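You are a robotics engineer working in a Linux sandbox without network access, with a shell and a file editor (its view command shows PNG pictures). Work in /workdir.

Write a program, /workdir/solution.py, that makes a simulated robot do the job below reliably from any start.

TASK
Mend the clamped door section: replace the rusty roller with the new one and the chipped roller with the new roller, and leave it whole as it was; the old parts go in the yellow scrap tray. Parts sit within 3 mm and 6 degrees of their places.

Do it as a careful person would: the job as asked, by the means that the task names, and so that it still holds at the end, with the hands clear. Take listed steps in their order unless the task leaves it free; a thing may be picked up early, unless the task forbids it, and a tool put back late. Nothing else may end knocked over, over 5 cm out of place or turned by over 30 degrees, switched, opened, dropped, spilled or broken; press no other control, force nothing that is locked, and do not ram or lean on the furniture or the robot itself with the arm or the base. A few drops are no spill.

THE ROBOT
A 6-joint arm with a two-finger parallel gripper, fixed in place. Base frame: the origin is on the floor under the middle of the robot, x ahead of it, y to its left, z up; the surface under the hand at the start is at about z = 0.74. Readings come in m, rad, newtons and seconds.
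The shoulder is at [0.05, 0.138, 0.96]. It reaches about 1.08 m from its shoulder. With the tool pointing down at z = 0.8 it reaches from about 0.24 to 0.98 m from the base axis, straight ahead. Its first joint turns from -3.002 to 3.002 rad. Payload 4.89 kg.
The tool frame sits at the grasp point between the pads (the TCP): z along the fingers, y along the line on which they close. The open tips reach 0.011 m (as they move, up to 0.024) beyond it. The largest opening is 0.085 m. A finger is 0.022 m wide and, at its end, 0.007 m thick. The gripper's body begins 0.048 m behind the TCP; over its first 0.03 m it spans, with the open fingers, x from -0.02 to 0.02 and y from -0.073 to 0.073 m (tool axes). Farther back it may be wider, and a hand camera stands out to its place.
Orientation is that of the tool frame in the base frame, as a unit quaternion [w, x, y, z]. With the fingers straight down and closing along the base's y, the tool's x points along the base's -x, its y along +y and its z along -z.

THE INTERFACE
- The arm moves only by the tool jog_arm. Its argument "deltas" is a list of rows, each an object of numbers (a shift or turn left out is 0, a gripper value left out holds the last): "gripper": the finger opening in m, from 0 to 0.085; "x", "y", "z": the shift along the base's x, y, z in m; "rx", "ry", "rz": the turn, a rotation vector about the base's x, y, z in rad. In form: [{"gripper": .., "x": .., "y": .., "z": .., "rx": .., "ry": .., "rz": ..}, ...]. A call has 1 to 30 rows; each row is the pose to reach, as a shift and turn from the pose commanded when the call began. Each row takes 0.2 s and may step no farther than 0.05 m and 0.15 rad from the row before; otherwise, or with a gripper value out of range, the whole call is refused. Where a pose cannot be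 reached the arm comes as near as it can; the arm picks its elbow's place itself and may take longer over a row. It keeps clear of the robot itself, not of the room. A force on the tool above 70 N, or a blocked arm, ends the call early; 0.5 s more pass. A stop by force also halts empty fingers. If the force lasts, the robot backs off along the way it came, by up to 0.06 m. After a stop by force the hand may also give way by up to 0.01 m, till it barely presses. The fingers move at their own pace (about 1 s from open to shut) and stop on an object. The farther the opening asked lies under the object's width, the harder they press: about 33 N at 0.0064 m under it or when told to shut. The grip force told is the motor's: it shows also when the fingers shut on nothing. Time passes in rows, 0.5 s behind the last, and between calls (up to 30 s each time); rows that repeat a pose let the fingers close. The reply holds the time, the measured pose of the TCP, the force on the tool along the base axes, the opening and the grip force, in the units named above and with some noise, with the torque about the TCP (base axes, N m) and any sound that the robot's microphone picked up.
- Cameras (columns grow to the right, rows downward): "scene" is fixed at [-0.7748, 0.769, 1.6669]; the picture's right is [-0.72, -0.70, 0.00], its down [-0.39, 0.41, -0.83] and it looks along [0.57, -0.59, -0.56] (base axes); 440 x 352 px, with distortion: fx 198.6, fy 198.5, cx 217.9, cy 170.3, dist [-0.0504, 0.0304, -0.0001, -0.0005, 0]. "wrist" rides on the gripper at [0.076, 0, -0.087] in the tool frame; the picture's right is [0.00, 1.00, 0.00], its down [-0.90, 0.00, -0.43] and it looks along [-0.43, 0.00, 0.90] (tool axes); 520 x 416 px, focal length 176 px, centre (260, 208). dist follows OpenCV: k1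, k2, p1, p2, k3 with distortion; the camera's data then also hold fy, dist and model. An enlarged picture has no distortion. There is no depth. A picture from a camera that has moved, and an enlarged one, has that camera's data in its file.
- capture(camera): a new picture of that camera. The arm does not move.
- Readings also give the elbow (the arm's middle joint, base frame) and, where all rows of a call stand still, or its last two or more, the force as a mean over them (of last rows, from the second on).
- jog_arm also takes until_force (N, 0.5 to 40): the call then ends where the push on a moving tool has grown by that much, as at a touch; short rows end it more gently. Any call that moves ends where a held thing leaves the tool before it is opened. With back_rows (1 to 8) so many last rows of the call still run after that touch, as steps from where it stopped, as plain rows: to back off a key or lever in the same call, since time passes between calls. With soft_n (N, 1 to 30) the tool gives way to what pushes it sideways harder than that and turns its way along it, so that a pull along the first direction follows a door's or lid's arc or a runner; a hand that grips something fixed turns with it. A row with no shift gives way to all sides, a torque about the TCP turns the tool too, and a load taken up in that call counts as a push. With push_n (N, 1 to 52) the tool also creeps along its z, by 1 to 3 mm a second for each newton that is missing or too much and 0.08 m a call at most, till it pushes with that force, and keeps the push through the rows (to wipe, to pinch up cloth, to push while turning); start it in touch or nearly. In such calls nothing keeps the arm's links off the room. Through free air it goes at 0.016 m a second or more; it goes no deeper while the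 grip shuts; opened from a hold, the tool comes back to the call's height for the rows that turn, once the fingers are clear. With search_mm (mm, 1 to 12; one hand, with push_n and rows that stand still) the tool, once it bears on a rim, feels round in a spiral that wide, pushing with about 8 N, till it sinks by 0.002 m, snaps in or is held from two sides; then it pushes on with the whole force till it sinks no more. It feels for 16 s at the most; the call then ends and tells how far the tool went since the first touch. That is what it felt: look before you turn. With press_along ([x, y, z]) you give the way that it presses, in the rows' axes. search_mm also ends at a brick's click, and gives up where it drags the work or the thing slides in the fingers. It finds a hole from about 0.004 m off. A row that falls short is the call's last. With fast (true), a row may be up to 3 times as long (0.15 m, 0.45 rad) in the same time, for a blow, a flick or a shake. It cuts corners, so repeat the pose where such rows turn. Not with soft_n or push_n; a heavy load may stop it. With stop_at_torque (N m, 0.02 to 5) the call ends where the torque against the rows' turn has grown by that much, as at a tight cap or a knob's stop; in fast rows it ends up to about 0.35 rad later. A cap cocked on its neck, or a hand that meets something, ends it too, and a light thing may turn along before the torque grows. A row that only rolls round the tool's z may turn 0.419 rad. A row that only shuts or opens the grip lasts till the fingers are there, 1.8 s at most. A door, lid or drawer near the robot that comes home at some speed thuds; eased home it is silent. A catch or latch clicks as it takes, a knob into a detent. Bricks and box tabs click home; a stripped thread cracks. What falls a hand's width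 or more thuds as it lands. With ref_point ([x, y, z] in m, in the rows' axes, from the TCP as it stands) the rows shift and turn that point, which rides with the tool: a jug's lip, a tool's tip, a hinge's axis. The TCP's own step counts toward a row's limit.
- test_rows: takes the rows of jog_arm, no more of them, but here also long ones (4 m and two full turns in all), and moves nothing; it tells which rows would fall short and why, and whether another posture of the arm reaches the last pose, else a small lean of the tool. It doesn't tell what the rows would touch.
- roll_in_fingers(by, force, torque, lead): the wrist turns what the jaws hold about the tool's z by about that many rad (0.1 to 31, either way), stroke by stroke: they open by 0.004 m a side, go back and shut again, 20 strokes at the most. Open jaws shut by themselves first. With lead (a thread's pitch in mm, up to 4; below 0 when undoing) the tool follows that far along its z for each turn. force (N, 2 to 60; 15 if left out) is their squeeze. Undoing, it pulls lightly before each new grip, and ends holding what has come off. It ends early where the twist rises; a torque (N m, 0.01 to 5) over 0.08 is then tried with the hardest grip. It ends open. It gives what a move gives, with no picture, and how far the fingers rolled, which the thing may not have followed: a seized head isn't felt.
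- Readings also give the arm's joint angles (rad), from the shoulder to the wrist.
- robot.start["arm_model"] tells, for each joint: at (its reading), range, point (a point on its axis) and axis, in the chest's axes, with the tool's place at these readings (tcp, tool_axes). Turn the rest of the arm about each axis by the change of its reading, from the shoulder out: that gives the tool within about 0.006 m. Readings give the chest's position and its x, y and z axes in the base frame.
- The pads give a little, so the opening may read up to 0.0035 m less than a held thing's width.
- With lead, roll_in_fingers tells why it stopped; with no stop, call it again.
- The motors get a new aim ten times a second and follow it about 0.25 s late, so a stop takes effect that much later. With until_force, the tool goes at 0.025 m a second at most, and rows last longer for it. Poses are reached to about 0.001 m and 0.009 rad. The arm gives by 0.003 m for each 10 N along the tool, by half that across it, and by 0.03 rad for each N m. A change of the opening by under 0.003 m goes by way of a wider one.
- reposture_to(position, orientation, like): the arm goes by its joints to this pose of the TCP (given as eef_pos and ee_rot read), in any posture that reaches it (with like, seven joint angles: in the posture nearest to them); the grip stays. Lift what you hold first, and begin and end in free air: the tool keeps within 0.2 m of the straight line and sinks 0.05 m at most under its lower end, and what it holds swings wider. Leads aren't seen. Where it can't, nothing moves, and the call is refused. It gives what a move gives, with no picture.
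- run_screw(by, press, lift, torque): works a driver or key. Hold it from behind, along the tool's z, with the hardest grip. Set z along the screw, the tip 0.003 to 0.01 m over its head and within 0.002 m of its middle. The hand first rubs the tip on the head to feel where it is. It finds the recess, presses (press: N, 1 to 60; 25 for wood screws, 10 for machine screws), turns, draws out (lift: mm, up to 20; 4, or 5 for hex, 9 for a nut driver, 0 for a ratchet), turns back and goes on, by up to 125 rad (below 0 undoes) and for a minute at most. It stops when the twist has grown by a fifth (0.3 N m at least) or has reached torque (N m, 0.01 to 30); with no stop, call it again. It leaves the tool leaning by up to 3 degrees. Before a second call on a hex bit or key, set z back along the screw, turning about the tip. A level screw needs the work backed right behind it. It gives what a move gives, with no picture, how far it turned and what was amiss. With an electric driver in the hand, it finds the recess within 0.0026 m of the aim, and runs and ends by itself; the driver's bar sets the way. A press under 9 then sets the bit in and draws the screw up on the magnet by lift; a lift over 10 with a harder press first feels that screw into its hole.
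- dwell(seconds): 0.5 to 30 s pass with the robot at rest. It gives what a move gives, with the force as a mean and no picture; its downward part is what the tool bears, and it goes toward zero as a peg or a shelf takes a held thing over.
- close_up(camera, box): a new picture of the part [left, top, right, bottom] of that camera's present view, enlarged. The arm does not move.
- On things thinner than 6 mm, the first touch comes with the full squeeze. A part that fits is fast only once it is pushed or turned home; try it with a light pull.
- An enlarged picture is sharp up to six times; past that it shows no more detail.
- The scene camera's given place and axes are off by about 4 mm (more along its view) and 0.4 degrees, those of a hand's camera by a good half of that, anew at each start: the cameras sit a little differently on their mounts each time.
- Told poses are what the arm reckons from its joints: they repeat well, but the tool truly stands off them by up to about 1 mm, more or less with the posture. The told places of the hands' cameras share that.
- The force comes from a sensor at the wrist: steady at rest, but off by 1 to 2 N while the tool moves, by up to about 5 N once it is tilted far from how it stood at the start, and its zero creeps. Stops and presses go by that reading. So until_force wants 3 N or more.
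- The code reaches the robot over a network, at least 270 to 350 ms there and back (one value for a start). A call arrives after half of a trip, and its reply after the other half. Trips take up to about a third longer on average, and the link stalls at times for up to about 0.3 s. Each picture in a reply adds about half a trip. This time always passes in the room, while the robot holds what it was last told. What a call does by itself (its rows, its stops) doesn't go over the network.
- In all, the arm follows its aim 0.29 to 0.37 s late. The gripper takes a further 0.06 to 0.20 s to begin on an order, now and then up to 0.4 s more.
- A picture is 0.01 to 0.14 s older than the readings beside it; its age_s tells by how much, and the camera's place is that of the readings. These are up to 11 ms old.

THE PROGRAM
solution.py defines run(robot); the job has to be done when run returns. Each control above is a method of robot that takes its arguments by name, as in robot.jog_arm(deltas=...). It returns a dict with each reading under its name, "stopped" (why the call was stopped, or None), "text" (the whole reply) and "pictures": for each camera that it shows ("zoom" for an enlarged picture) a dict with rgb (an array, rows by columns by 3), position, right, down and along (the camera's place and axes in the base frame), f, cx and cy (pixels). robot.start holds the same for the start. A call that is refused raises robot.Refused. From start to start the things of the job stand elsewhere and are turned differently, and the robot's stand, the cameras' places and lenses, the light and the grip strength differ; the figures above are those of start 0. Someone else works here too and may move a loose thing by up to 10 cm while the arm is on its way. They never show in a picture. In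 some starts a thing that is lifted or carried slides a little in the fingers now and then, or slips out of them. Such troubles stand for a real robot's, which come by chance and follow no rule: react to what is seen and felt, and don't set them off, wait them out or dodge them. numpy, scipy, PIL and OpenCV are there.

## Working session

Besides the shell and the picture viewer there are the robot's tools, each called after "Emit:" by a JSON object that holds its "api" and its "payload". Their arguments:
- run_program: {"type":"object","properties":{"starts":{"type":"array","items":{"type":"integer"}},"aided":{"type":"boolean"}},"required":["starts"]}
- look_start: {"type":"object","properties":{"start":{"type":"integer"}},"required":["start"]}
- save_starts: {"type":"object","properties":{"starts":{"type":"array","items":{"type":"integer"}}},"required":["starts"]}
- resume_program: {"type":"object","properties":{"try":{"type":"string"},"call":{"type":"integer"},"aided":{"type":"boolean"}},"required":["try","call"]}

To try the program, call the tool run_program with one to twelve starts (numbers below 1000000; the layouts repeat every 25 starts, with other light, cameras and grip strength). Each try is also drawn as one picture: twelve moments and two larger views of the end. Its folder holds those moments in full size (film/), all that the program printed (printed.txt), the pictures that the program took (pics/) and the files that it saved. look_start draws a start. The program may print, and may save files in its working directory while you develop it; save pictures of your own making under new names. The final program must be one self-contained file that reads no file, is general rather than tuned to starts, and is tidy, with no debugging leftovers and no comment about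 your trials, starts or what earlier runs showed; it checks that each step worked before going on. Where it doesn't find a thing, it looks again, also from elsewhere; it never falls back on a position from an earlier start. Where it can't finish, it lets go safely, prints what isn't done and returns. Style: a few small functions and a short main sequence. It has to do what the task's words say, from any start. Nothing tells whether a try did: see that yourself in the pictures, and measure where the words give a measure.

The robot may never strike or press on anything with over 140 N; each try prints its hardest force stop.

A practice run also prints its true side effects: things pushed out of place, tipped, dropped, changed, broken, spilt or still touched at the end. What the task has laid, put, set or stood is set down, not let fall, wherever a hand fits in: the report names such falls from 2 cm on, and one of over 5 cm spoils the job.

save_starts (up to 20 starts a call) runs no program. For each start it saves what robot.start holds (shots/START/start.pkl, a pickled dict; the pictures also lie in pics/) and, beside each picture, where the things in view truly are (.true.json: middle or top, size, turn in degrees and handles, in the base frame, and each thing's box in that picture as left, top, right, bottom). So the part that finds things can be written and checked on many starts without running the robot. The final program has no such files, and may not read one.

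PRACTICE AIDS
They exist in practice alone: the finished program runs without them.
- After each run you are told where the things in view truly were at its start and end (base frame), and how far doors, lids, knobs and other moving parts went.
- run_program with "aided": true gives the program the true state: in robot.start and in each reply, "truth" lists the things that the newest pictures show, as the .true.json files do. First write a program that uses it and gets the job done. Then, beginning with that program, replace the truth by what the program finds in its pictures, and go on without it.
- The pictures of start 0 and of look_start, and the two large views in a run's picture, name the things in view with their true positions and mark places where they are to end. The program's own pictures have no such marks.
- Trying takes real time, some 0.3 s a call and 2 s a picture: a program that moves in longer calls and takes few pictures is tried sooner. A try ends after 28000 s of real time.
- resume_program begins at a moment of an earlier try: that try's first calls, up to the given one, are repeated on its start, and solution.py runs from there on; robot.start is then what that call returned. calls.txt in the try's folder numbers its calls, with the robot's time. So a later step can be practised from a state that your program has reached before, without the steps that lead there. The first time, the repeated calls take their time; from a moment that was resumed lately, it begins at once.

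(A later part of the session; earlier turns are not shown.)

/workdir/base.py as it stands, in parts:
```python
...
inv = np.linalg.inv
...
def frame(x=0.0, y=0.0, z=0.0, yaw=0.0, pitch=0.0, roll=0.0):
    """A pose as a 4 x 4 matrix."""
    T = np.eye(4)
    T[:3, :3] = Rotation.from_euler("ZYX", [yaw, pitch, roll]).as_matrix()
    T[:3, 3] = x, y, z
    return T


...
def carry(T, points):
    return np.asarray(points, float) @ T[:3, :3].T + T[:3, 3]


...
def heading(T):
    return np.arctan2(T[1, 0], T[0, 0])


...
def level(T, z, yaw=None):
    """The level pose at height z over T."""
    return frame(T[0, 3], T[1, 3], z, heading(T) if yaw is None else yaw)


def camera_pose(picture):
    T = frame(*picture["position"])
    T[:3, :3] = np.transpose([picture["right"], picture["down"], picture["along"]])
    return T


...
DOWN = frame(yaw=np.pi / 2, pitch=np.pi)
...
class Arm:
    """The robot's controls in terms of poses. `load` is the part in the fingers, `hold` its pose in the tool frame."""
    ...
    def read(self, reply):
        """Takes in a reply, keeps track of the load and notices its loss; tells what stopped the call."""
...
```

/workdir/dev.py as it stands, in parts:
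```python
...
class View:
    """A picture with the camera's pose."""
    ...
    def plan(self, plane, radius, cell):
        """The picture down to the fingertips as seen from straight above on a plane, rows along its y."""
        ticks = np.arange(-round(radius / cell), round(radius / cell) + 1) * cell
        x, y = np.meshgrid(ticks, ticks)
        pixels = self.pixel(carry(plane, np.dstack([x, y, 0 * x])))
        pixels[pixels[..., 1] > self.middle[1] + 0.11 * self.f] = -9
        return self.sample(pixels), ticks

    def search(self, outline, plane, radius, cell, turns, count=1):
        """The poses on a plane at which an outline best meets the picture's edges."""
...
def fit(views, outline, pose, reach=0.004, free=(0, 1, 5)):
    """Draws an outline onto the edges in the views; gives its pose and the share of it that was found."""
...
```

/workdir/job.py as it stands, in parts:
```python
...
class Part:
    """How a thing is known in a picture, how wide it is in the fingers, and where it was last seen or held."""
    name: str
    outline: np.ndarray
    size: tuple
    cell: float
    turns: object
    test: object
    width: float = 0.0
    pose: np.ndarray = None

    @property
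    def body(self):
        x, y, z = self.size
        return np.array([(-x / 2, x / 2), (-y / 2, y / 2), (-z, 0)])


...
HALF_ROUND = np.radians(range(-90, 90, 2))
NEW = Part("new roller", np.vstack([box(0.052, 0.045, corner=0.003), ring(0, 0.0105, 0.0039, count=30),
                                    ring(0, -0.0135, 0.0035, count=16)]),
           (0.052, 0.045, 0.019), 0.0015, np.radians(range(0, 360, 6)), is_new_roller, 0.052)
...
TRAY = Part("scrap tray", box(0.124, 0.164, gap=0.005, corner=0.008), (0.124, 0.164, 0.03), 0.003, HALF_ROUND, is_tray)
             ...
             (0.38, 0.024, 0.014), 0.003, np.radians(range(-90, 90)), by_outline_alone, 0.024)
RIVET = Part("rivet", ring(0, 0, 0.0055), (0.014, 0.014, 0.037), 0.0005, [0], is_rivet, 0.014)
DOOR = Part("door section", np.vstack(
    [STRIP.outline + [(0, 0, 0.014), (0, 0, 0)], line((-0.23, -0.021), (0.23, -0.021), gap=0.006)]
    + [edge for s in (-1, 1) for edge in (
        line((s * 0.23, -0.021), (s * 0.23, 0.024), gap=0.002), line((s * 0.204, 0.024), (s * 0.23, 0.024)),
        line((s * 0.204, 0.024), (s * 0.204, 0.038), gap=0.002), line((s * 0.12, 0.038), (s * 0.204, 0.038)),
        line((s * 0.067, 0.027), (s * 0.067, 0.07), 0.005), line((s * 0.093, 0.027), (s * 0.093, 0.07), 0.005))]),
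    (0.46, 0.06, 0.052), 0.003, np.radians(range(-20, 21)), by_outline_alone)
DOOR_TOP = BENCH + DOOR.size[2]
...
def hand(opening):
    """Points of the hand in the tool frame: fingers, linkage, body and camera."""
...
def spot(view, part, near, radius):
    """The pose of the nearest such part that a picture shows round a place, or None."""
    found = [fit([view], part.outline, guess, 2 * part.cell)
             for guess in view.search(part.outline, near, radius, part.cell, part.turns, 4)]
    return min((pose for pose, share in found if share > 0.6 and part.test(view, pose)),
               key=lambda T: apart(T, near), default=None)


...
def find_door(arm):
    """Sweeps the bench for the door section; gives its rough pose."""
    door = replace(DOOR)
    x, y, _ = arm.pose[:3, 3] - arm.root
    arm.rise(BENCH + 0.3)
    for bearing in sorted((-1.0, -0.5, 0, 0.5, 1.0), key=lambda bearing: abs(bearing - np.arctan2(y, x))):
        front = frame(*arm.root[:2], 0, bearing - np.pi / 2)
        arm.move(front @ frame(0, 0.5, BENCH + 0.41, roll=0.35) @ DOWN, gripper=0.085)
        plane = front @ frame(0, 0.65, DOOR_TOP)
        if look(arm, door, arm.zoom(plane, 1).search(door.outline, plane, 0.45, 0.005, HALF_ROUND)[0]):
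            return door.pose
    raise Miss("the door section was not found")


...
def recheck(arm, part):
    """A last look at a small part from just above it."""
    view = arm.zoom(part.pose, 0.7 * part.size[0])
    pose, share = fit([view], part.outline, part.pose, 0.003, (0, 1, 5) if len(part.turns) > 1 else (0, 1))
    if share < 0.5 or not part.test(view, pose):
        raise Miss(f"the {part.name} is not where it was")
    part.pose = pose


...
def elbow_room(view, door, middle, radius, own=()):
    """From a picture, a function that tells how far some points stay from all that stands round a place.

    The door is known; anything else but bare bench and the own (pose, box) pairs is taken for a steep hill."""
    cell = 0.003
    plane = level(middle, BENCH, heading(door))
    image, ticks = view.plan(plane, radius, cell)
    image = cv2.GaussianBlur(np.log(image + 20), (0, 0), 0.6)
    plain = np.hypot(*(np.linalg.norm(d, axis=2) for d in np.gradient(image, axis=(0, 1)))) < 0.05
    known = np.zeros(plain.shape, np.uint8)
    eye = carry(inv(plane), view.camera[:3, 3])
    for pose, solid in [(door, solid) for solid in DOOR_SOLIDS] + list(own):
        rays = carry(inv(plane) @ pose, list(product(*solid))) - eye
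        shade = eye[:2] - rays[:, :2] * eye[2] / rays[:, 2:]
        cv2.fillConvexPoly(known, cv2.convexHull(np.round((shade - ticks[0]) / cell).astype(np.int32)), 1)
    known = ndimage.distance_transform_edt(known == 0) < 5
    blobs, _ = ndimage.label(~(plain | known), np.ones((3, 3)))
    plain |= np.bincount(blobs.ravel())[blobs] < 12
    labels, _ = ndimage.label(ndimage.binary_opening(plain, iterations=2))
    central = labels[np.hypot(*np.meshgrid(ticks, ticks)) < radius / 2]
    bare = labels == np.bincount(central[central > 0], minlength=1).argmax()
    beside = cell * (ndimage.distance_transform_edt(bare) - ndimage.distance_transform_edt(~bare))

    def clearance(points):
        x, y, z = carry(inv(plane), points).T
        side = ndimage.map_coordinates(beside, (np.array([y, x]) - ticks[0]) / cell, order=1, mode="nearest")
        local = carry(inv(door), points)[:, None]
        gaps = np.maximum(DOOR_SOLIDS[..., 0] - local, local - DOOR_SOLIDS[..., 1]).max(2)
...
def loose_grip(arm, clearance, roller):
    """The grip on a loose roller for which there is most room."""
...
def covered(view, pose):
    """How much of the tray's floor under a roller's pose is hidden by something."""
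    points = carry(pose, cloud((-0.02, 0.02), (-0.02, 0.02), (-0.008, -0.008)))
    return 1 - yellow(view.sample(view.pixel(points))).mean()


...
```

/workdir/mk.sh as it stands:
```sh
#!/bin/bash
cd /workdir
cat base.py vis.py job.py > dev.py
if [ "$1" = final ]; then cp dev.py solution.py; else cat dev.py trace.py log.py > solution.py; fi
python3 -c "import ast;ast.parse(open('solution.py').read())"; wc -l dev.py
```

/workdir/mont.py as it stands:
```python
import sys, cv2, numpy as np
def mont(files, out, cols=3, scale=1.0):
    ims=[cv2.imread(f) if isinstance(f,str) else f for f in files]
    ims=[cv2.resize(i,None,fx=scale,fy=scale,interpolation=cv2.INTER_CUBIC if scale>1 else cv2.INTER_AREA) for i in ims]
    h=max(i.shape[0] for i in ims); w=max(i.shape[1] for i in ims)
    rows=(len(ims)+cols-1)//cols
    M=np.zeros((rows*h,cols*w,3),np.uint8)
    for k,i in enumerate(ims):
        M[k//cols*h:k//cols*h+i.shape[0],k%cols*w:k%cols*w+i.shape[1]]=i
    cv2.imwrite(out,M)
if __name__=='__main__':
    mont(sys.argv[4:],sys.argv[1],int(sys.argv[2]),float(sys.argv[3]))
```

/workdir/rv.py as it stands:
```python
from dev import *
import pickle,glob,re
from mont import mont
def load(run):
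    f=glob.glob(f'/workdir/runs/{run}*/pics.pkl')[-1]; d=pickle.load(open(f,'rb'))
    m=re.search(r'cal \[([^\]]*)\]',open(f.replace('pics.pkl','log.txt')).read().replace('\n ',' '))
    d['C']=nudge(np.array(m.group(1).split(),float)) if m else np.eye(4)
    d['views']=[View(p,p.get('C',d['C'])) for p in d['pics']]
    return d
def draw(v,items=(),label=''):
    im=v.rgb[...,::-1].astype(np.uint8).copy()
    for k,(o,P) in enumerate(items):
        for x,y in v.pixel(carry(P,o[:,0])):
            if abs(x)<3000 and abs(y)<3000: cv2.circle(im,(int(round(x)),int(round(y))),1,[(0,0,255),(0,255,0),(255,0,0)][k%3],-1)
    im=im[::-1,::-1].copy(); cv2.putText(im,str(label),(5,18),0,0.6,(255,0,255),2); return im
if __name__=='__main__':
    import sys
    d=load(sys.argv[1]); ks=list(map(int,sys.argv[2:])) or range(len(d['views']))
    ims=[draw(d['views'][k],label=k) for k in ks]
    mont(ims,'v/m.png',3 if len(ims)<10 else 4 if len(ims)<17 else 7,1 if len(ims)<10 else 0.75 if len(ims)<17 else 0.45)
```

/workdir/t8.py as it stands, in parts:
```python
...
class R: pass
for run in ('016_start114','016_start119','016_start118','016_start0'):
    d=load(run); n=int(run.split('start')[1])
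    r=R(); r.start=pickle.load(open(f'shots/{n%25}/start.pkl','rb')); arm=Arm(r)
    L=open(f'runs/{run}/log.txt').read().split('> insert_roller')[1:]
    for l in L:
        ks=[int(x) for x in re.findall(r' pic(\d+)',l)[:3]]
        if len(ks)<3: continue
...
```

```bash
cd /workdir && sed -i 's/labels, _ = ndimage.label(ndimage.binary_opening(plain, iterations=2))/labels, _ = ndimage.label(ndimage.binary_opening(plain, iterations=2) | known)/' job.py && ./mk.sh && cat > t9.py <<'E'
from rv import *
import pickle,time
class R: pass
for run in ('016_start114','016_start115','016_start116','016_start117','016_start118','016_start119','016_start0','016_start135'):
    d=load(run); n=int(run.split('start')[1]); txt=open(f'runs/{run}/log.txt').read()
    r=R(); r.start=pickle.load(open(f'shots/{n%25}/start.pkl','rb')); arm=Arm(r)
    door=level(d['D'],0.792)
    t=time.time(); v=View(d['pics'][0],np.eye(4)); T=camera_pose(v.picture)@inv(arm.mount)
    plane=level(T@inv(DOWN),0.792); plane=plane@frame(0,0.15)
    g=v.search(DOOR.outline,plane,0.45,0.005,HALF_ROUND)[0]; t1=time.time()-t
    v=View(d['pics'][1],np.eye(4)); P=spot(v,DOOR,g,0.22); E=inv(door)@g
    print(run,'guess',np.round(E[:2,3],3),round(np.degrees(heading(E))),'spot',None if P is None else (np.round((inv(door)@P)[:2,3],4),round(fit([v],DOOR.outline,P)[1],2)),'%.1f %.1fs'%(t1,time.time()-t))
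    for blk in txt.split('> locate')[1:]:
        head=blk.split('\n')[0]; blk=blk.split('< locate')[0].split('! locate')[0]; ks=[int(x) for x in re.findall(r' pic(\d+)',blk)]
        if 'tray' in head:
            for k in ks[:2]:
                v=d['views'][k]; P=spot(v,TRAY,level(door@frame(0.33),0.77),0.22)
                print('   tray',k,None if P is None else (np.round((inv(door)@P)[:2,3],3),round(fit([v],TRAY.outline,P)[1],2),[round(covered(v,P@frame(0,y,-0.007)),2) for y in (0.033,-0.031)]))
        if 'new roller' in head:
            v=d['views'][ks[-1]]; T=camera_pose(v.picture)@inv(arm.mount); P=spot(v,NEW,level(T@frame(z=0.28),0.759,heading(door)),0.1)
            ro=replace(NEW,pose=P); c=elbow_room(v,door,P,0.16,[(P,ro.body+[(0,0),(-0.01,0),(0,0)])]); g=loose_grip(arm,c,ro)
            print('   new',np.round((inv(door)@P)[:2,3],3),'grip',np.round(g[:3,3],3),round(np.degrees(heading(g@inv(DOWN)))),'lean',round(np.degrees(np.arccos(-g[2,2]))),'room %.4f'%c(carry(P@g,hand(0.066))))
E
python3 t9.py 2>&1 | sed 's/np.float64//g; s/array//g'
```

```text
822 dev.py
016_start114 guess [-0.001  0.01 ] 2 spot (([0.0007, 0.0016]), (0.8)) 0.6 0.9s
   tray 14 (([ 0.312, -0.101]), (1.0), [(0.0), (0.02)])
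   tray 15 (([ 0.312, -0.104]), (1.0), [(0.0), (0.0)])
   new [-0.272  0.148] grip [-0.    -0.005  0.003] 90 lean 0 room 0.0303
   tray 34 (([ 0.312, -0.101]), (1.0), [(0.85), (0.02)])
   tray 35 (([ 0.312, -0.104]), (1.0), [(0.81), (0.0)])
   new [-0.155  0.098] grip [-0.    -0.01   0.003] 180 lean 0 room 0.0147
016_start115 guess [-0.001 -0.001] 1 spot (([-0.0017,  0.0013]), (0.77)) 0.6 0.9s
   tray 14 (([ 0.344, -0.09 ]), (1.0), [(0.0), (0.01)])
   tray 15 (([ 0.344, -0.091]), (1.0), [(0.0), (0.0)])
016_start116 guess [0.391 0.48 ] -36 spot (([0.5751, 0.4044]), (0.82)) 0.5 0.9s
016_start117 guess [-0.003  0.01 ] 0 spot (([-0.0021, -0.0017]), (0.64)) 0.6 1.0s
   tray 14 (([0.347, 0.035]), (1.0), [(0.0), (0.0)])
   tray 15 (([0.346, 0.037]), (0.98), [(0.0), (0.0)])
016_start118 guess [-0.003 -0.001] 0 spot (([-0.0013, -0.0004]), (0.91)) 0.6 0.9s
   tray 14 (([0.383, 0.041]), (0.81), [(0.0), (0.0)])
   tray 15 (([0.386, 0.043]), (1.0), [(0.0), (0.0)])
   new [-0.303  0.029] grip [ 0.    -0.01   0.003] 180 lean 0 room 0.0052
   tray 34 (([0.386, 0.043]), (1.0), [(0.0), (1.0)])
   tray 35 (([0.386, 0.043]), (1.0), [(0.0), (0.99)])
   new [-0.181  0.097] grip [-0.    -0.003  0.005] 0 lean 9 room 0.0142
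016_start119 guess [-0.001 -0.004] -1 spot (([0.0007, 0.0004]), (0.88)) 0.6 0.9s
   tray 14 (([0.282, 0.122]), (0.87), [(0.0), (0.0)])
   tray 15 (([0.283, 0.131]), (1.0), [(0.0), (0.0)])
   new [-0.235  0.058] grip [-0.    -0.002  0.006] 0 lean 26 room -0.0012
   tray 35 (([0.282, 0.122]), (0.89), [(0.66), (0.0)])
   tray 36 (([0.283, 0.131]), (1.0), [(0.85), (0.0)])
   new [-0.399  0.024] grip [0.    0.02  0.003] 0 lean 0 room 0.0046
016_start0 guess [ 0.001 -0.007] 0 spot (([-0.0007, -0.0027]), (0.87)) 0.5 0.9s
   tray 14 (([0.348, 0.063]), (1.0), [(0.0), (0.0)])
   tray 15 (([0.349, 0.064]), (1.0), [(0.0), (0.0)])
   new [-0.289  0.037] grip [ 0.003 -0.005  0.005] -90 lean 9 room 0.0105
   tray 43 (([0.348, 0.064]), (1.0), [(0.0), (0.94)])
   tray 44 (([0.349, 0.063]), (1.0), [(0.0), (0.99)])
   new [-0.211 -0.087] grip [ 0.    -0.029  0.005] 0 lean 9 room 0.0119
016_start135 guess [-0.002  0.001] 1 spot (([-0.0002,  0.0034]), (0.81)) 0.6 1.0s
   tray 14 (([ 0.355, -0.01 ]), (1.0), [(0.0), (0.0)])
   tray 15 None
   new [-0.332  0.124] grip [-0.    -0.01   0.007] 180 lean 34 room 0.0171
```

```bash
cd /workdir && cat > t10.py <<'E'
from rv import *
import pickle,time,dev
class R: pass
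ims=[]
d=load('016_start117'); v=View(d['pics'][1],np.eye(4)); P=spot(v,DOOR,level(d['D'],0.792),0.1); ims.append(draw(v,[(DOOR.outline,P)],'117'))
d=load('016_start135'); ims.append(draw(d['views'][15],label='135'))
for run,j in (('016_start118',0),('016_start119',0),('016_start119',1)):
    d=load(run); n=int(run.split('start')[1]); txt=open(f'runs/{run}/log.txt').read(); door=level(d['D'],0.792)
    r=R(); r.start=pickle.load(open(f'shots/{n%25}/start.pkl','rb')); arm=Arm(r)
    blk=[b for b in txt.split('> locate')[1:] if 'new roller' in b.split('\n')[0]][j].split('< locate')[0]; k=[int(x) for x in re.findall(r' pic(\d+)',blk)][-1]
    v=d['views'][k]; T=camera_pose(v.picture)@inv(arm.mount); P=spot(v,NEW,level(T@frame(z=0.28),0.759,heading(door)),0.1)
    ro=replace(NEW,pose=P); c=elbow_room(v,door,P,0.16,[(P,ro.body+[(0,0),(-0.01,0),(0,0)])])
    cl=dict(zip(c.__code__.co_freevars,[x.cell_contents for x in c.__closure__]))
    im,_=v.plan(cl['plane'],0.16,0.003); im=np.nan_to_num(im); m=cl['beside']<0; im2=im.copy(); im2[m]=im2[m]*0.5+[120,0,0]
    g=loose_grip(arm,c,ro); pts=carry(inv(cl['plane'])@P@g,hand(0.066)); 
    im2=cv2.resize(im2,None,fx=4,fy=4,interpolation=cv2.INTER_NEAREST)
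    for x,y,z in pts:
        if z<0.06: cv2.circle(im2,(int((x-cl['ticks'][0])/0.003*4+2),int((y-cl['ticks'][0])/0.003*4+2)),1,(0,255,0),-1)
    ims.append(cv2.resize(im2[::-1,:,::-1].astype(np.uint8),(520,416)))
mont(ims,'v/m.png',3,1)
E
python3 t10.py
```

```text
(no output)
```

View /workdir/v/m.png

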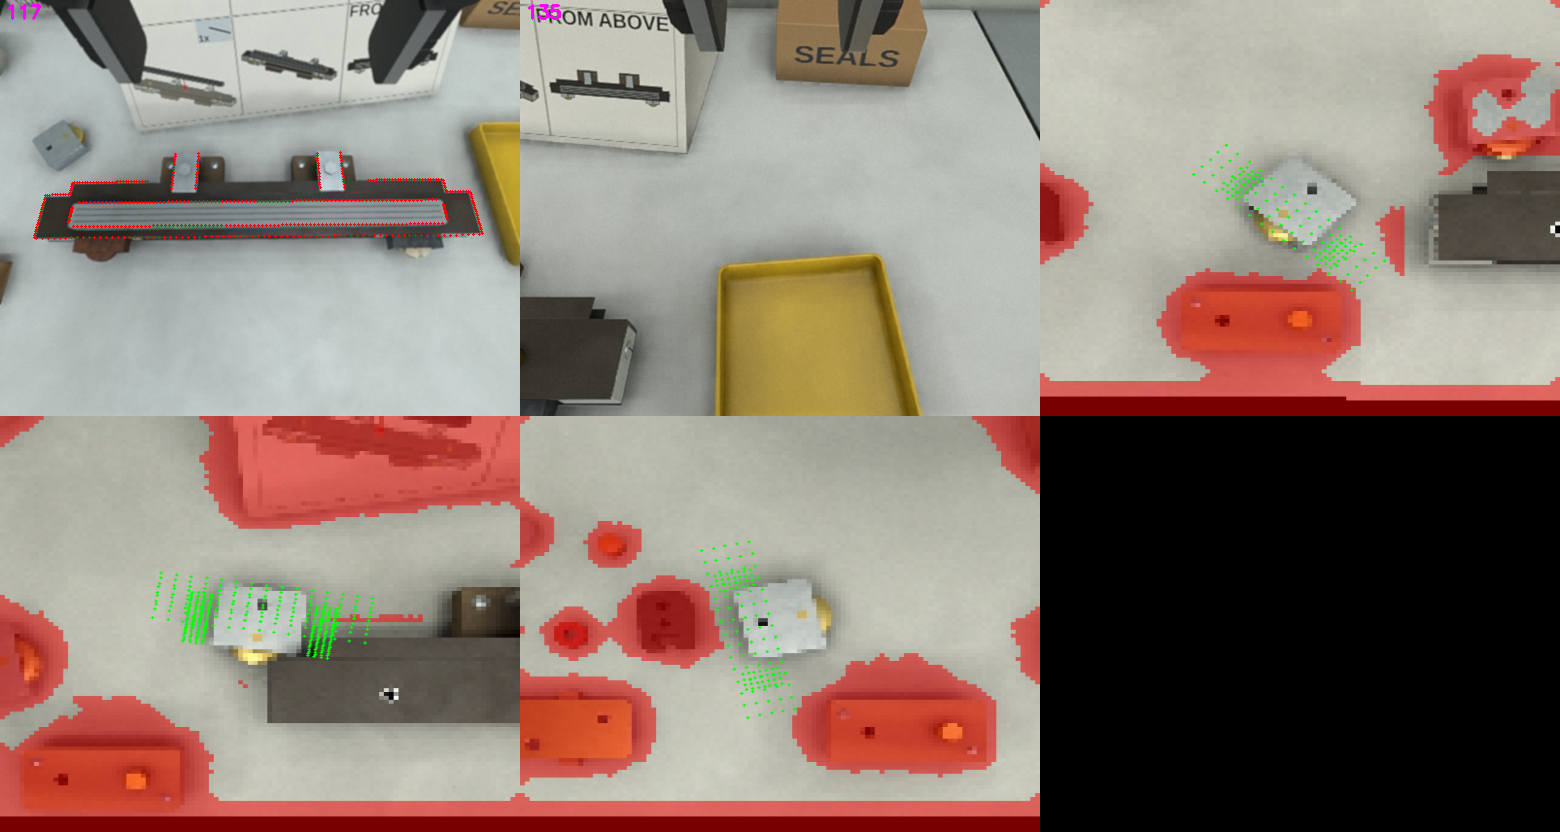

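```bash
cd /workdir && python3 - <<'E'
s=open('job.py').read()
s=s.replace('''    width: float = 0.0
    pose''','''    width: float = 0.0
    free: tuple = (0, 1, 5)
    pose''')
s=s.replace("is_rivet, 0.014)","is_rivet, 0.014, (0, 1))")
s=s.replace("np.radians(range(-20, 21)), by_outline_alone)","np.radians(range(-20, 21)), by_outline_alone, free=(0, 1, 2, 5))")
s=s.replace("guess, 2 * part.cell)","guess, 2 * part.cell, part.free)")
s=s.replace("(0, 1, 5) if len(part.turns) > 1 else (0, 1))","part.free)")
s=s.replace("            return door.pose\n","            return level(door.pose, DOOR_TOP)\n")
s=s.replace('''    plain = np.hypot(*(np.linalg.norm(d, axis=2) for d in np.gradient(image, axis=(0, 1)))) < 0.05
    known = np.zeros(plain.shape, np.uint8)''','''    slope = np.nan_to_num(np.hypot(*(np.linalg.norm(d, axis=2) for d in np.gradient(image, axis=(0, 1)))), nan=1)
    known = np.zeros(slope.shape, np.uint8)''')
s=s.replace('''    blobs, _ = ndimage.label(~(plain | known), np.ones((3, 3)))
    plain |= np.bincount(blobs.ravel())[blobs] < 12
    labels, _ = ndimage.label(ndimage.binary_opening(plain, iterations=2) | known)
''','''    # Soft shadows have no sharp edge in them.
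    edges = ndimage.binary_propagation((slope > 0.12) & ~known, np.ones((3, 3)), (slope > 0.05) & ~known)
    labels, _ = ndimage.label(ndimage.binary_opening(~edges & ~known, iterations=2) | known & ~edges)
''')
s=s.replace("ndimage.binary_opening(~edges & ~known, iterations=2) | known & ~edges)","ndimage.binary_opening(~edges, iterations=2))")
open('job.py','w').write(s)
E
./mk.sh; sed -i 's/fit(\[v\],DOOR.outline,P)/fit([v],DOOR.outline,P,0.002,DOOR.free)/' t9.py; python3 t9.py 2>&1 | sed 's/np.float64//g; s/array//g' | grep -v tray; python3 t10.py
```

```text
823 dev.py
016_start114 guess [-0.001  0.01 ] 2 spot (([-0.0009,  0.003 ]), (0.85)) 0.6 1.0s
   new [-0.272  0.148] grip [-0.     0.     0.003] 0 lean 0 room 0.0411
   new [-0.155  0.098] grip [-0.    -0.01   0.003] 180 lean 0 room 0.0147
016_start115 guess [-0.001 -0.001] 1 spot (([-0.0017,  0.0014]), (0.76)) 0.6 0.9s
016_start116 guess [0.391 0.48 ] -36 spot (([0.5746, 0.4037]), (0.84)) 0.6 1.0s
016_start117 guess [-0.003  0.01 ] 0 spot (([-0.0019, -0.0007]), (0.64)) 0.7 1.0s
016_start118 guess [-0.003 -0.001] 0 spot (([-0.0018,  0.0002]), (0.97)) 0.5 0.8s
   new [-0.303  0.029] grip [0.    0.    0.003] 180 lean 0 room 0.0141
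   new [-0.181  0.097] grip [-0.    -0.003  0.005] 0 lean 9 room 0.0142
016_start119 guess [-0.001 -0.004] -1 spot (([0.0009, 0.    ]), (0.96)) 0.7 1.0s
   new [-0.235  0.058] grip [-0.     0.02   0.003] 0 lean 0 room 0.0154
   new [-0.399  0.024] grip [0.    0.013 0.005] 0 lean 9 room 0.0046
016_start0 guess [ 0.001 -0.007] 0 spot (([ 0.0002, -0.002 ]), (0.98)) 0.5 0.8s
   new [-0.289  0.037] grip [ 0.003 -0.005  0.005] -90 lean 9 room 0.0105
   new [-0.211 -0.087] grip [ 0.    -0.029  0.005] 0 lean 9 room 0.0119
016_start135 guess [-0.002  0.001] 1 spot (([-0.0011,  0.0025]), (0.88)) 0.6 0.9s
   new [-0.332  0.124] grip [-0.    -0.01   0.007] 180 lean 34 room 0.0171
```

View /workdir/v/m.png

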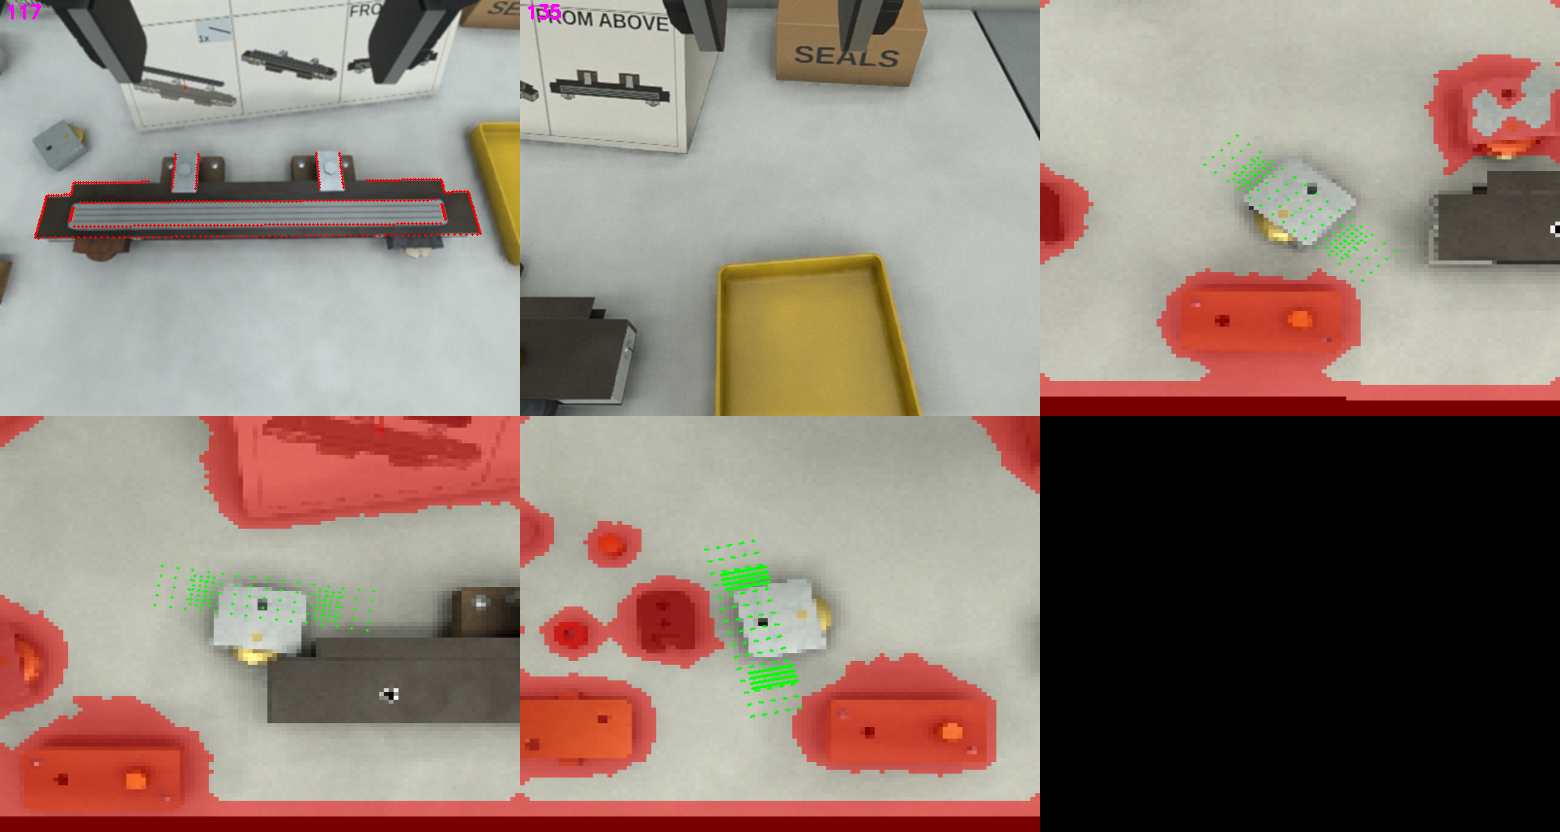

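```bash
cd /workdir && sed -i 's/if share > 0.6 and part.test(view, pose)/if share > 0.55 and part.test(view, pose)/' job.py && ./mk.sh
```

```text
823 dev.py
```

Emit:
{"api": "run_program", "payload": {"starts": [120,121,122,123,124,125,126,127], "aided": true}}

```text
start 120: the program ran to its end; ended at 724 s after 342 calls; force stops 0; side effects: none; picture: runs/017_start120/film.png
truly, at the start (base frame, m): new roller middle [0.45, 0.837, 0.749], turned 153.0 degrees; new roller middle [0.57, 0.725, 0.749], turned -123.0 degrees; cover strip middle [0.64, 0.541, 0.799], turned -45.0 degrees; rusty roller middle [0.516, 0.65, 0.777], turned -45.0 degrees; chipped roller middle [0.749, 0.417, 0.777], turned -45.0 degrees; yellow scrap tray top [0.924, 0.412, 0.744], turned -44.0 degrees; chipped roller wheel middle [0.74, 0.407, 0.777], turned to 0.0 degrees (shut 0.0, open 360.0)
truly, at the end (base frame, m): new roller middle [0.749, 0.417, 0.777], turned -45.0 degrees; new roller middle [0.516, 0.651, 0.777], turned -45.0 degrees; cover strip middle [0.64, 0.541, 0.799], turned -45.0 degrees; rusty roller middle [0.946, 0.434, 0.753], turned -44.0 degrees; chipped roller middle [0.902, 0.39, 0.753], turned -44.0 degrees; yellow scrap tray top [0.924, 0.412, 0.744], turned -44.0 degrees; new roller wheel middle [0.506, 0.641, 0.777], turned to 31.7 degrees (shut 0.0, open 360.0); leaflet middle [0.836, 0.749, 0.875], turned -40.0 degrees; end block middle [0.326, 0.885, 0.752], turned -42.0 degrees; grease tub middle [0.516, 0.997, 0.775], turned -33.0 degrees; new roller wheel middle [0.74, 0.408, 0.777], turned to -17.9 degrees (shut 0.0, open 360.0); axle cap middle [0.343, 0.951, 0.747], turned -45.0 degrees
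truly, parts that move: chipped roller wheel turns from 0 (shut) to 360 (open) degrees: 0 at the start, 0 to 0 on the way, 0 at the end; rusty roller wheel turns from 0 (shut) to 360 (open) degrees: 0 at the start, 0 to 0 on the way, 0 at the end; new roller wheel turns from 0 (shut) to 360 (open) degrees: 0 at the start, -18 to 31.7 on the way, 31.7 at the end; new roller wheel turns from 0 (shut) to 360 (open) degrees: 0 at the start, 0 to 0 on the way, 0 at the end; new roller wheel turns from 0 (shut) to 360 (open) degrees: 0 at the start, 0 to 0 on the way, 0 at the end; new roller wheel turns from 0 (shut) to 360 (open) degrees: -1.4 at the start, -1.4 to -1.4 on the way, -1.4 at the end; new roller wheel turns from 0 (shut) to 360 (open) degrees: 0.4 at the start, 0.4 to 0.4 on the way, 0.4 at the end; new roller wheel turns from 0 (shut) to 360 (open) degrees: -0.5 at the start, -0.5 to -0.5 on the way, -0.5 at the end
Miss: the new roller slipped out of the fingers
Miss: the new roller slipped out of the fingers
Miss: the new roller could not be laid ready
Miss: the new roller could not be laid ready
The door section is mended.

start 121: the program ran to its end; ended at 570 s after 269 calls; force stops 0; side effects: none; picture: runs/017_start121/film.png
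truly, at the start (base frame, m): new roller middle [0.473, 0.704, 0.749], turned -123.0 degrees; new roller middle [0.479, 0.275, 0.749], turned 134.0 degrees; cover strip middle [0.64, 0.4, 0.799], turned -45.0 degrees; rusty roller middle [0.516, 0.509, 0.777], turned -45.0 degrees; chipped roller middle [0.749, 0.276, 0.777], turned -45.0 degrees; yellow scrap tray top [0.884, 0.137, 0.744], turned -63.0 degrees; chipped roller wheel middle [0.74, 0.266, 0.777], turned to 0.0 degrees (shut 0.0, open 360.0); yellow scrap tray middle [0.884, 0.137, 0.755], turned -63.0 degrees; new roller wheel middle [0.489, 0.285, 0.749], turned to 0.0 degrees (shut 0.0, open 360.0)
truly, at the end (base frame, m): new roller middle [0.516, 0.509, 0.777], turned -45.0 degrees; new roller middle [0.749, 0.276, 0.777], turned -45.0 degrees; cover strip middle [0.64, 0.4, 0.799], turned -45.0 degrees; rusty roller middle [0.913, 0.152, 0.753], turned -62.0 degrees; chipped roller middle [0.856, 0.123, 0.753], turned -63.0 degrees; yellow scrap tray top [0.884, 0.137, 0.744], turned -63.0 degrees; new roller wheel middle [0.74, 0.266, 0.777], turned to 23.7 degrees (shut 0.0, open 360.0); chipped roller wheel middle [0.844, 0.117, 0.753], turned to 0.0 degrees (shut 0.0, open 360.0); rusty roller wheel middle [0.901, 0.146, 0.753], turned to 0.0 degrees (shut 0.0, open 360.0); yellow scrap tray middle [0.884, 0.137, 0.755], turned -63.0 degrees; leaflet middle [0.927, 0.568, 0.875], turned -44.0 degrees; new roller wheel middle [0.506, 0.5, 0.777], turned to -10.1 degrees (shut 0.0, open 360.0)
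truly, parts that move: chipped roller wheel turns from 0 (shut) to 360 (open) degrees: 0 at the start, 0 to 0 on the way, 0 at the end; new roller wheel turns from 0 (shut) to 360 (open) degrees: 0 at the start, -10.1 to 23.8 on the way, 23.7 at the end; rusty roller wheel turns from 0 (shut) to 360 (open) degrees: 0 at the start, 0 to 0 on the way, 0 at the end; new roller wheel turns from 0 (shut) to 360 (open) degrees: 0 at the start, 0 to 0 on the way, 0 at the end; new roller wheel turns from 0 (shut) to 360 (open) degrees: 0 at the start, 0 to 0 on the way, 0 at the end; new roller wheel turns from 0 (shut) to 360 (open) degrees: 0.1 at the start, 0.1 to 0.1 on the way, 0.1 at the end; new roller wheel turns from 0 (shut) to 360 (open) degrees: 0.1 at the start, 0.1 to 0.1 on the way, 0.1 at the end; new roller wheel turns from 0 (shut) to 360 (open) degrees: -10.2 at the start, -10.2 to -10.2 on the way, -10.2 at the end
Miss: the scrap tray has moved
The door section is mended.

start 122: the program ran to its end; ended at 482 s after 234 calls; force stops 0; side effects: none; picture: runs/017_start122/film.png
truly, at the start (base frame, m): new roller middle [0.497, 0.784, 0.749], turned -16.0 degrees; new roller middle [0.666, 0.7, 0.749], turned -161.0 degrees; cover strip middle [0.711, 0.47, 0.799], turned -45.0 degrees; rusty roller middle [0.587, 0.579, 0.777], turned -45.0 degrees; chipped roller middle [0.82, 0.346, 0.777], turned -45.0 degrees; yellow scrap tray top [1.035, 0.303, 0.744], turned -77.0 degrees
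truly, at the end (base frame, m): new roller middle [0.497, 0.784, 0.749], turned -16.0 degrees; new roller middle [0.587, 0.58, 0.777], turned -45.0 degrees; push rivet middle [0.594, 0.587, 0.784], turned -45.0 degrees; push rivet middle [0.454, 0.643, 0.763], turned -45.0 degrees; cover strip middle [0.548, 0.308, 0.747], turned -45.0 degrees; rusty roller middle [1.062, 0.309, 0.753], turned -75.0 degrees; chipped roller middle [0.802, 0.223, 0.749], turned -45.0 degrees; yellow scrap tray top [1.035, 0.303, 0.744], turned -77.0 degrees; chipped roller wheel middle [0.793, 0.213, 0.749], turned to 0.0 degrees (shut 0.0, open 360.0); yellow scrap tray middle [1.035, 0.303, 0.755], turned -77.0 degrees; rusty roller wheel middle [1.049, 0.306, 0.753], turned to 0.1 degrees (shut 0.0, open 360.0)
truly, parts that move: chipped roller wheel turns from 0 (shut) to 360 (open) degrees: 0 at the start, 0 to 0 on the way, 0 at the end; rusty roller wheel turns from 0 (shut) to 360 (open) degrees: 0 at the start, 0 to 0.1 on the way, 0.1 at the end; new roller wheel turns from 0 (shut) to 360 (open) degrees: 0 at the start, -11.8 to 0 on the way, -11.7 at the end; new roller wheel turns from 0 (shut) to 360 (open) degrees: 0 at the start, 0 to 0 on the way, 0 at the end; new roller wheel turns from 0 (shut) to 360 (open) degrees: 0 at the start, 0 to 0 on the way, 0 at the end; new roller wheel turns from 0 (shut) to 360 (open) degrees: -11.8 at the start, -11.8 to -11.8 on the way, -11.8 at the end; new roller wheel turns from 0 (shut) to 360 (open) degrees: -11.8 at the start, -11.8 to -11.8 on the way, -11.8 at the end; new roller wheel turns from 0 (shut) to 360 (open) degrees: -11.6 at the start, -11.6 to -11.6 on the way, -11.6 at the end
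Miss: the new roller could not be laid ready
Miss: the scrap tray has moved
Miss: the scrap tray has moved
Miss: the scrap tray has moved
Miss: the scrap tray has moved
Miss: the scrap tray has moved
Miss: the scrap tray has moved
Not done: put the chipped roller in the tray; slide a new roller in; push its rivet home; put the cover strip back

start 123: the program ran to its end; ended at 493 s after 249 calls; force stops 0; side effects: none; picture: runs/017_start123/film.png
truly, at the start (base frame, m): new roller middle [0.617, 0.733, 0.749], turned -151.0 degrees; new roller middle [0.534, 0.768, 0.749], turned 40.0 degrees; cover strip middle [0.675, 0.506, 0.799], turned -45.0 degrees; rusty roller middle [0.551, 0.615, 0.777], turned -45.0 degrees; chipped roller middle [0.784, 0.382, 0.777], turned -45.0 degrees; yellow scrap tray top [0.953, 0.293, 0.744], turned -8.0 degrees
truly, at the end (base frame, m): new roller middle [0.617, 0.733, 0.749], turned -151.0 degrees; new roller middle [0.551, 0.615, 0.777], turned -45.0 degrees; push rivet middle [0.558, 0.622, 0.784], turned -44.0 degrees; push rivet middle [0.418, 0.678, 0.763], turned -45.0 degrees; cover strip middle [0.513, 0.343, 0.747], turned -45.0 degrees; rusty roller middle [0.958, 0.322, 0.753], turned -9.0 degrees; chipped roller middle [0.767, 0.258, 0.749], turned -45.0 degrees; yellow scrap tray top [0.953, 0.293, 0.744], turned -8.0 degrees; chipped roller wheel middle [0.758, 0.249, 0.749], turned to 0.0 degrees (shut 0.0, open 360.0); rusty roller wheel middle [0.956, 0.309, 0.753], turned to 0.0 degrees (shut 0.0, open 360.0); yellow scrap tray middle [0.953, 0.293, 0.755], turned -8.0 degrees
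truly, parts that move: rusty roller wheel turns from 0 (shut) to 360 (open) degrees: 0 at the start, 0 to 0 on the way, 0 at the end; chipped roller wheel turns from 0 (shut) to 360 (open) degrees: 0 at the start, 0 to 0 on the way, 0 at the end; new roller wheel turns from 0 (shut) to 360 (open) degrees: 0 at the start, 0 to 9.6 on the way, 9.6 at the end; new roller wheel turns from 0 (shut) to 360 (open) degrees: 0 at the start, 0 to 0 on the way, 0 at the end; new roller wheel turns from 0 (shut) to 360 (open) degrees: 0 at the start, 0 to 0 on the way, 0 at the end; new roller wheel turns from 0 (shut) to 360 (open) degrees: 9.6 at the start, 9.6 to 9.6 on the way, 9.6 at the end
Miss: the ends of the door section are not where they should be
Miss: the new roller did not go into its pocket
Miss: the scrap tray has moved
Miss: the scrap tray has moved
Miss: the scrap tray has moved
Miss: the scrap tray has moved
Miss: the scrap tray has moved
Miss: the scrap tray has moved
Not done: put the chipped roller in the tray; slide a new roller in; push its rivet home; put the cover strip back

start 124: the program ran to its end; ended at 555 s after 268 calls; force stops 0; side effects: none; picture: runs/017_start124/film.png
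truly, at the start (base frame, m): new roller middle [0.649, 0.395, 0.749], turned 127.0 degrees; new roller middle [0.541, 0.74, 0.749], turned 162.0 degrees; cover strip middle [0.746, 0.506, 0.799], turned -45.0 degrees; rusty roller middle [0.622, 0.615, 0.777], turned -45.0 degrees; yellow scrap tray top [0.975, 0.273, 0.744], turned -38.0 degrees
truly, at the end (base frame, m): new roller middle [0.855, 0.382, 0.777], turned -45.0 degrees; new roller middle [0.622, 0.615, 0.777], turned -45.0 degrees; cover strip middle [0.746, 0.506, 0.799], turned -45.0 degrees; rusty roller middle [0.994, 0.298, 0.753], turned -38.0 degrees; chipped roller middle [0.951, 0.241, 0.753], turned -37.0 degrees; yellow scrap tray top [0.975, 0.273, 0.744], turned -38.0 degrees; new roller wheel middle [0.613, 0.605, 0.777], turned to -15.7 degrees (shut 0.0, open 360.0); leaflet middle [0.888, 0.662, 0.875], turned -55.0 degrees; end block middle [0.431, 0.85, 0.752], turned -42.0 degrees; grease tub middle [0.622, 0.962, 0.775], turned -33.0 degrees; new roller wheel middle [0.846, 0.372, 0.777], turned to -25.5 degrees (shut 0.0, open 360.0); axle cap middle [0.449, 0.916, 0.747], turned -45.0 degrees
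truly, parts that move: chipped roller wheel turns from 0 (shut) to 360 (open) degrees: 0 at the start, 0 to 0 on the way, 0 at the end; rusty roller wheel turns from 0 (shut) to 360 (open) degrees: 0 at the start, 0 to 0 on the way, 0 at the end; new roller wheel turns from 0 (shut) to 360 (open) degrees: 0 at the start, -25.5 to 0 on the way, -15.7 at the end; new roller wheel turns from 0 (shut) to 360 (open) degrees: 0 at the start, 0 to 0 on the way, 0 at the end; new roller wheel turns from 0 (shut) to 360 (open) degrees: 0 at the start, 0 to 0 on the way, 0 at the end; new roller wheel turns from 0 (shut) to 360 (open) degrees: -15.8 at the start, -15.8 to -15.8 on the way, -15.8 at the end; new roller wheel turns from 0 (shut) to 360 (open) degrees: -15.7 at the start, -15.7 to -15.7 on the way, -15.7 at the end; new roller wheel turns from 0 (shut) to 360 (open) degrees: -25.5 at the start, -25.5 to -25.5 on the way, -25.5 at the end
Miss: the new roller is not where it was
Miss: the scrap tray has moved
The door section is mended.

start 125: the program ran to its end; ended at 507 s after 243 calls; force stops 0; side effects: none; picture: runs/017_start125/film.png
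truly, at the start (base frame, m): new roller middle [0.463, 0.593, 0.749], turned -2.0 degrees; new roller middle [0.496, 0.736, 0.749], turned 108.0 degrees; cover strip middle [0.675, 0.506, 0.799], turned -45.0 degrees; rusty roller middle [0.551, 0.615, 0.777], turned -45.0 degrees; chipped roller middle [0.785, 0.381, 0.777], turned -45.0 degrees; yellow scrap tray top [0.966, 0.304, 0.744], turned -31.0 degrees
truly, at the end (base frame, m): new roller middle [0.785, 0.381, 0.777], turned -45.0 degrees; new roller middle [0.552, 0.615, 0.777], turned -45.0 degrees; cover strip middle [0.675, 0.506, 0.799], turned -45.0 degrees; rusty roller middle [0.981, 0.326, 0.753], turned -31.0 degrees; chipped roller middle [0.946, 0.269, 0.753], turned -31.0 degrees; yellow scrap tray top [0.966, 0.304, 0.744], turned -31.0 degrees; new roller wheel middle [0.542, 0.605, 0.777], turned to -4.9 degrees (shut 0.0, open 360.0); leaflet middle [0.744, 0.737, 0.875], turned -46.0 degrees; end block middle [0.361, 0.849, 0.752], turned -42.0 degrees; grease tub middle [0.552, 0.962, 0.775], turned -33.0 degrees; new roller wheel middle [0.775, 0.372, 0.777], turned to 0.0 degrees (shut 0.0, open 360.0); axle cap middle [0.378, 0.916, 0.747], turned -45.0 degrees
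truly, parts that move: chipped roller wheel turns from 0 (shut) to 360 (open) degrees: 0 at the start, 0 to 0 on the way, 0 at the end; rusty roller wheel turns from 0 (shut) to 360 (open) degrees: 0 at the start, 0 to 0 on the way, 0 at the end; new roller wheel turns from 0 (shut) to 360 (open) degrees: 0 at the start, -5 to 0 on the way, -4.9 at the end; new roller wheel turns from 0 (shut) to 360 (open) degrees: 0 at the start, 0 to 0 on the way, 0 at the end; new roller wheel turns from 0 (shut) to 360 (open) degrees: 0 at the start, 0 to 0 on the way, 0 at the end; new roller wheel turns from 0 (shut) to 360 (open) degrees: -0.5 at the start, -0.5 to -0.5 on the way, -0.5 at the end; new roller wheel turns from 0 (shut) to 360 (open) degrees: -4.9 at the start, -4.9 to -4.9 on the way, -4.9 at the end; new roller wheel turns from 0 (shut) to 360 (open) degrees: 0 at the start, 0 to 0 on the way, 0 at the end
The door section is mended.

start 126: the program ran to its end; ended at 414 s after 213 calls; force stops 0; side effects: none; picture: runs/017_start126/film.png
truly, at the start (base frame, m): new roller middle [0.464, 0.772, 0.749], turned 149.0 degrees; new roller middle [0.564, 0.753, 0.749], turned -135.0 degrees; cover strip middle [0.64, 0.541, 0.799], turned -45.0 degrees; rusty roller middle [0.516, 0.65, 0.777], turned -45.0 degrees; yellow scrap tray top [0.944, 0.396, 0.744], turned -50.0 degrees
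truly, at the end (base frame, m): new roller middle [0.464, 0.772, 0.749], turned 149.0 degrees; new roller middle [0.516, 0.651, 0.777], turned -45.0 degrees; push rivet middle [0.523, 0.658, 0.784], turned -45.0 degrees; push rivet middle [0.383, 0.713, 0.763], turned -45.0 degrees; cover strip middle [0.477, 0.379, 0.747], turned -45.0 degrees; rusty roller middle [0.968, 0.417, 0.753], turned -51.0 degrees; chipped roller middle [0.732, 0.294, 0.749], turned -45.0 degrees; yellow scrap tray top [0.944, 0.396, 0.744], turned -50.0 degrees; chipped roller wheel middle [0.723, 0.285, 0.749], turned to 0.0 degrees (shut 0.0, open 360.0); yellow scrap tray middle [0.944, 0.396, 0.755], turned -50.0 degrees; rusty roller wheel middle [0.958, 0.408, 0.753], turned to 0.0 degrees (shut 0.0, open 360.0)
truly, parts that move: rusty roller wheel turns from 0 (shut) to 360 (open) degrees: 0 at the start, 0 to 0 on the way, 0 at the end; chipped roller wheel turns from 0 (shut) to 360 (open) degrees: 0 at the start, 0 to 0 on the way, 0 at the end; new roller wheel turns from 0 (shut) to 360 (open) degrees: 0 at the start, 0 to 0 on the way, 0 at the end; new roller wheel turns from 0 (shut) to 360 (open) degrees: 0 at the start, 0 to 0 on the way, 0 at the end; new roller wheel turns from 0 (shut) to 360 (open) degrees: 0 at the start, -0.5 to 0 on the way, -0.5 at the end; new roller wheel turns from 0 (shut) to 360 (open) degrees: -0.5 at the start, -0.5 to -0.5 on the way, -0.5 at the end
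Miss: the ends of the door section are not where they should be
Miss: the scrap tray has moved
Miss: the scrap tray has moved
Miss: the scrap tray has moved
Miss: the scrap tray has moved
Miss: the scrap tray has moved
Miss: the scrap tray has moved
Not done: put the chipped roller in the tray; slide a new roller in; push its rivet home; put the cover strip back

start 127: the program ran to its end; ended at 1239 s after 582 calls; force stops 0; side effects: none; picture: runs/017_start127/film.png
truly, at the start (base frame, m): new roller middle [0.708, 0.649, 0.749], turned 87.0 degrees; new roller middle [0.555, 0.708, 0.749], turned -154.0 degrees; cover strip middle [0.711, 0.4, 0.799], turned -45.0 degrees; rusty roller middle [0.587, 0.509, 0.777], turned -45.0 degrees; chipped roller middle [0.82, 0.275, 0.777], turned -45.0 degrees; yellow scrap tray top [0.905, 0.134, 0.744], turned -73.0 degrees; rusty roller wheel middle [0.577, 0.499, 0.777], turned to 0.0 degrees (shut 0.0, open 360.0)
truly, at the end (base frame, m): new roller middle [0.576, 0.35, 0.749], turned -45.0 degrees; new roller middle [0.587, 0.509, 0.777], turned -45.0 degrees; push rivet middle [0.594, 0.516, 0.784], turned -45.0 degrees; push rivet middle [0.454, 0.571, 0.763], turned -45.0 degrees; cover strip middle [0.548, 0.237, 0.747], turned -45.0 degrees; rusty roller middle [0.936, 0.144, 0.753], turned -72.0 degrees; chipped roller middle [0.875, 0.125, 0.753], turned -73.0 degrees; yellow scrap tray top [0.905, 0.134, 0.744], turned -73.0 degrees; new roller wheel middle [0.567, 0.341, 0.749], turned to 11.6 degrees (shut 0.0, open 360.0); new roller wheel middle [0.577, 0.499, 0.777], turned to 30.7 degrees (shut 0.0, open 360.0)
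truly, parts that move: rusty roller wheel turns from 0 (shut) to 360 (open) degrees: 0 at the start, 0 to 0 on the way, 0 at the end; chipped roller wheel turns from 0 (shut) to 360 (open) degrees: 0 at the start, 0 to 0 on the way, 0 at the end; new roller wheel turns from 0 (shut) to 360 (open) degrees: 0 at the start, 0 to 0 on the way, 0 at the end; new roller wheel turns from 0 (shut) to 360 (open) degrees: 0 at the start, 0 to 0 on the way, 0 at the end; new roller wheel turns from 0 (shut) to 360 (open) degrees: 0 at the start, -0.1 to 30.8 on the way, 11.6 at the end; new roller wheel turns from 0 (shut) to 360 (open) degrees: 30.7 at the start, 30.7 to 30.7 on the way, 30.7 at the end; new roller wheel turns from 0 (shut) to 360 (open) degrees: 10.8 at the start, 10.8 to 10.8 on the way, 10.8 at the end; new roller wheel turns from 0 (shut) to 360 (open) degrees: 11 at the start, 11 to 11.2 on the way, 11.2 at the end
Miss: the new roller could not be laid ready
Miss: the new roller could not be laid ready
Miss: the new roller could not be laid ready
Miss: the new roller could not be laid ready
Miss: the new roller could not be laid ready
Miss: the new roller could not be laid ready
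Miss: the new roller could not be laid ready
Not done: slide a new roller in; push its rivet home; put the cover strip back
```

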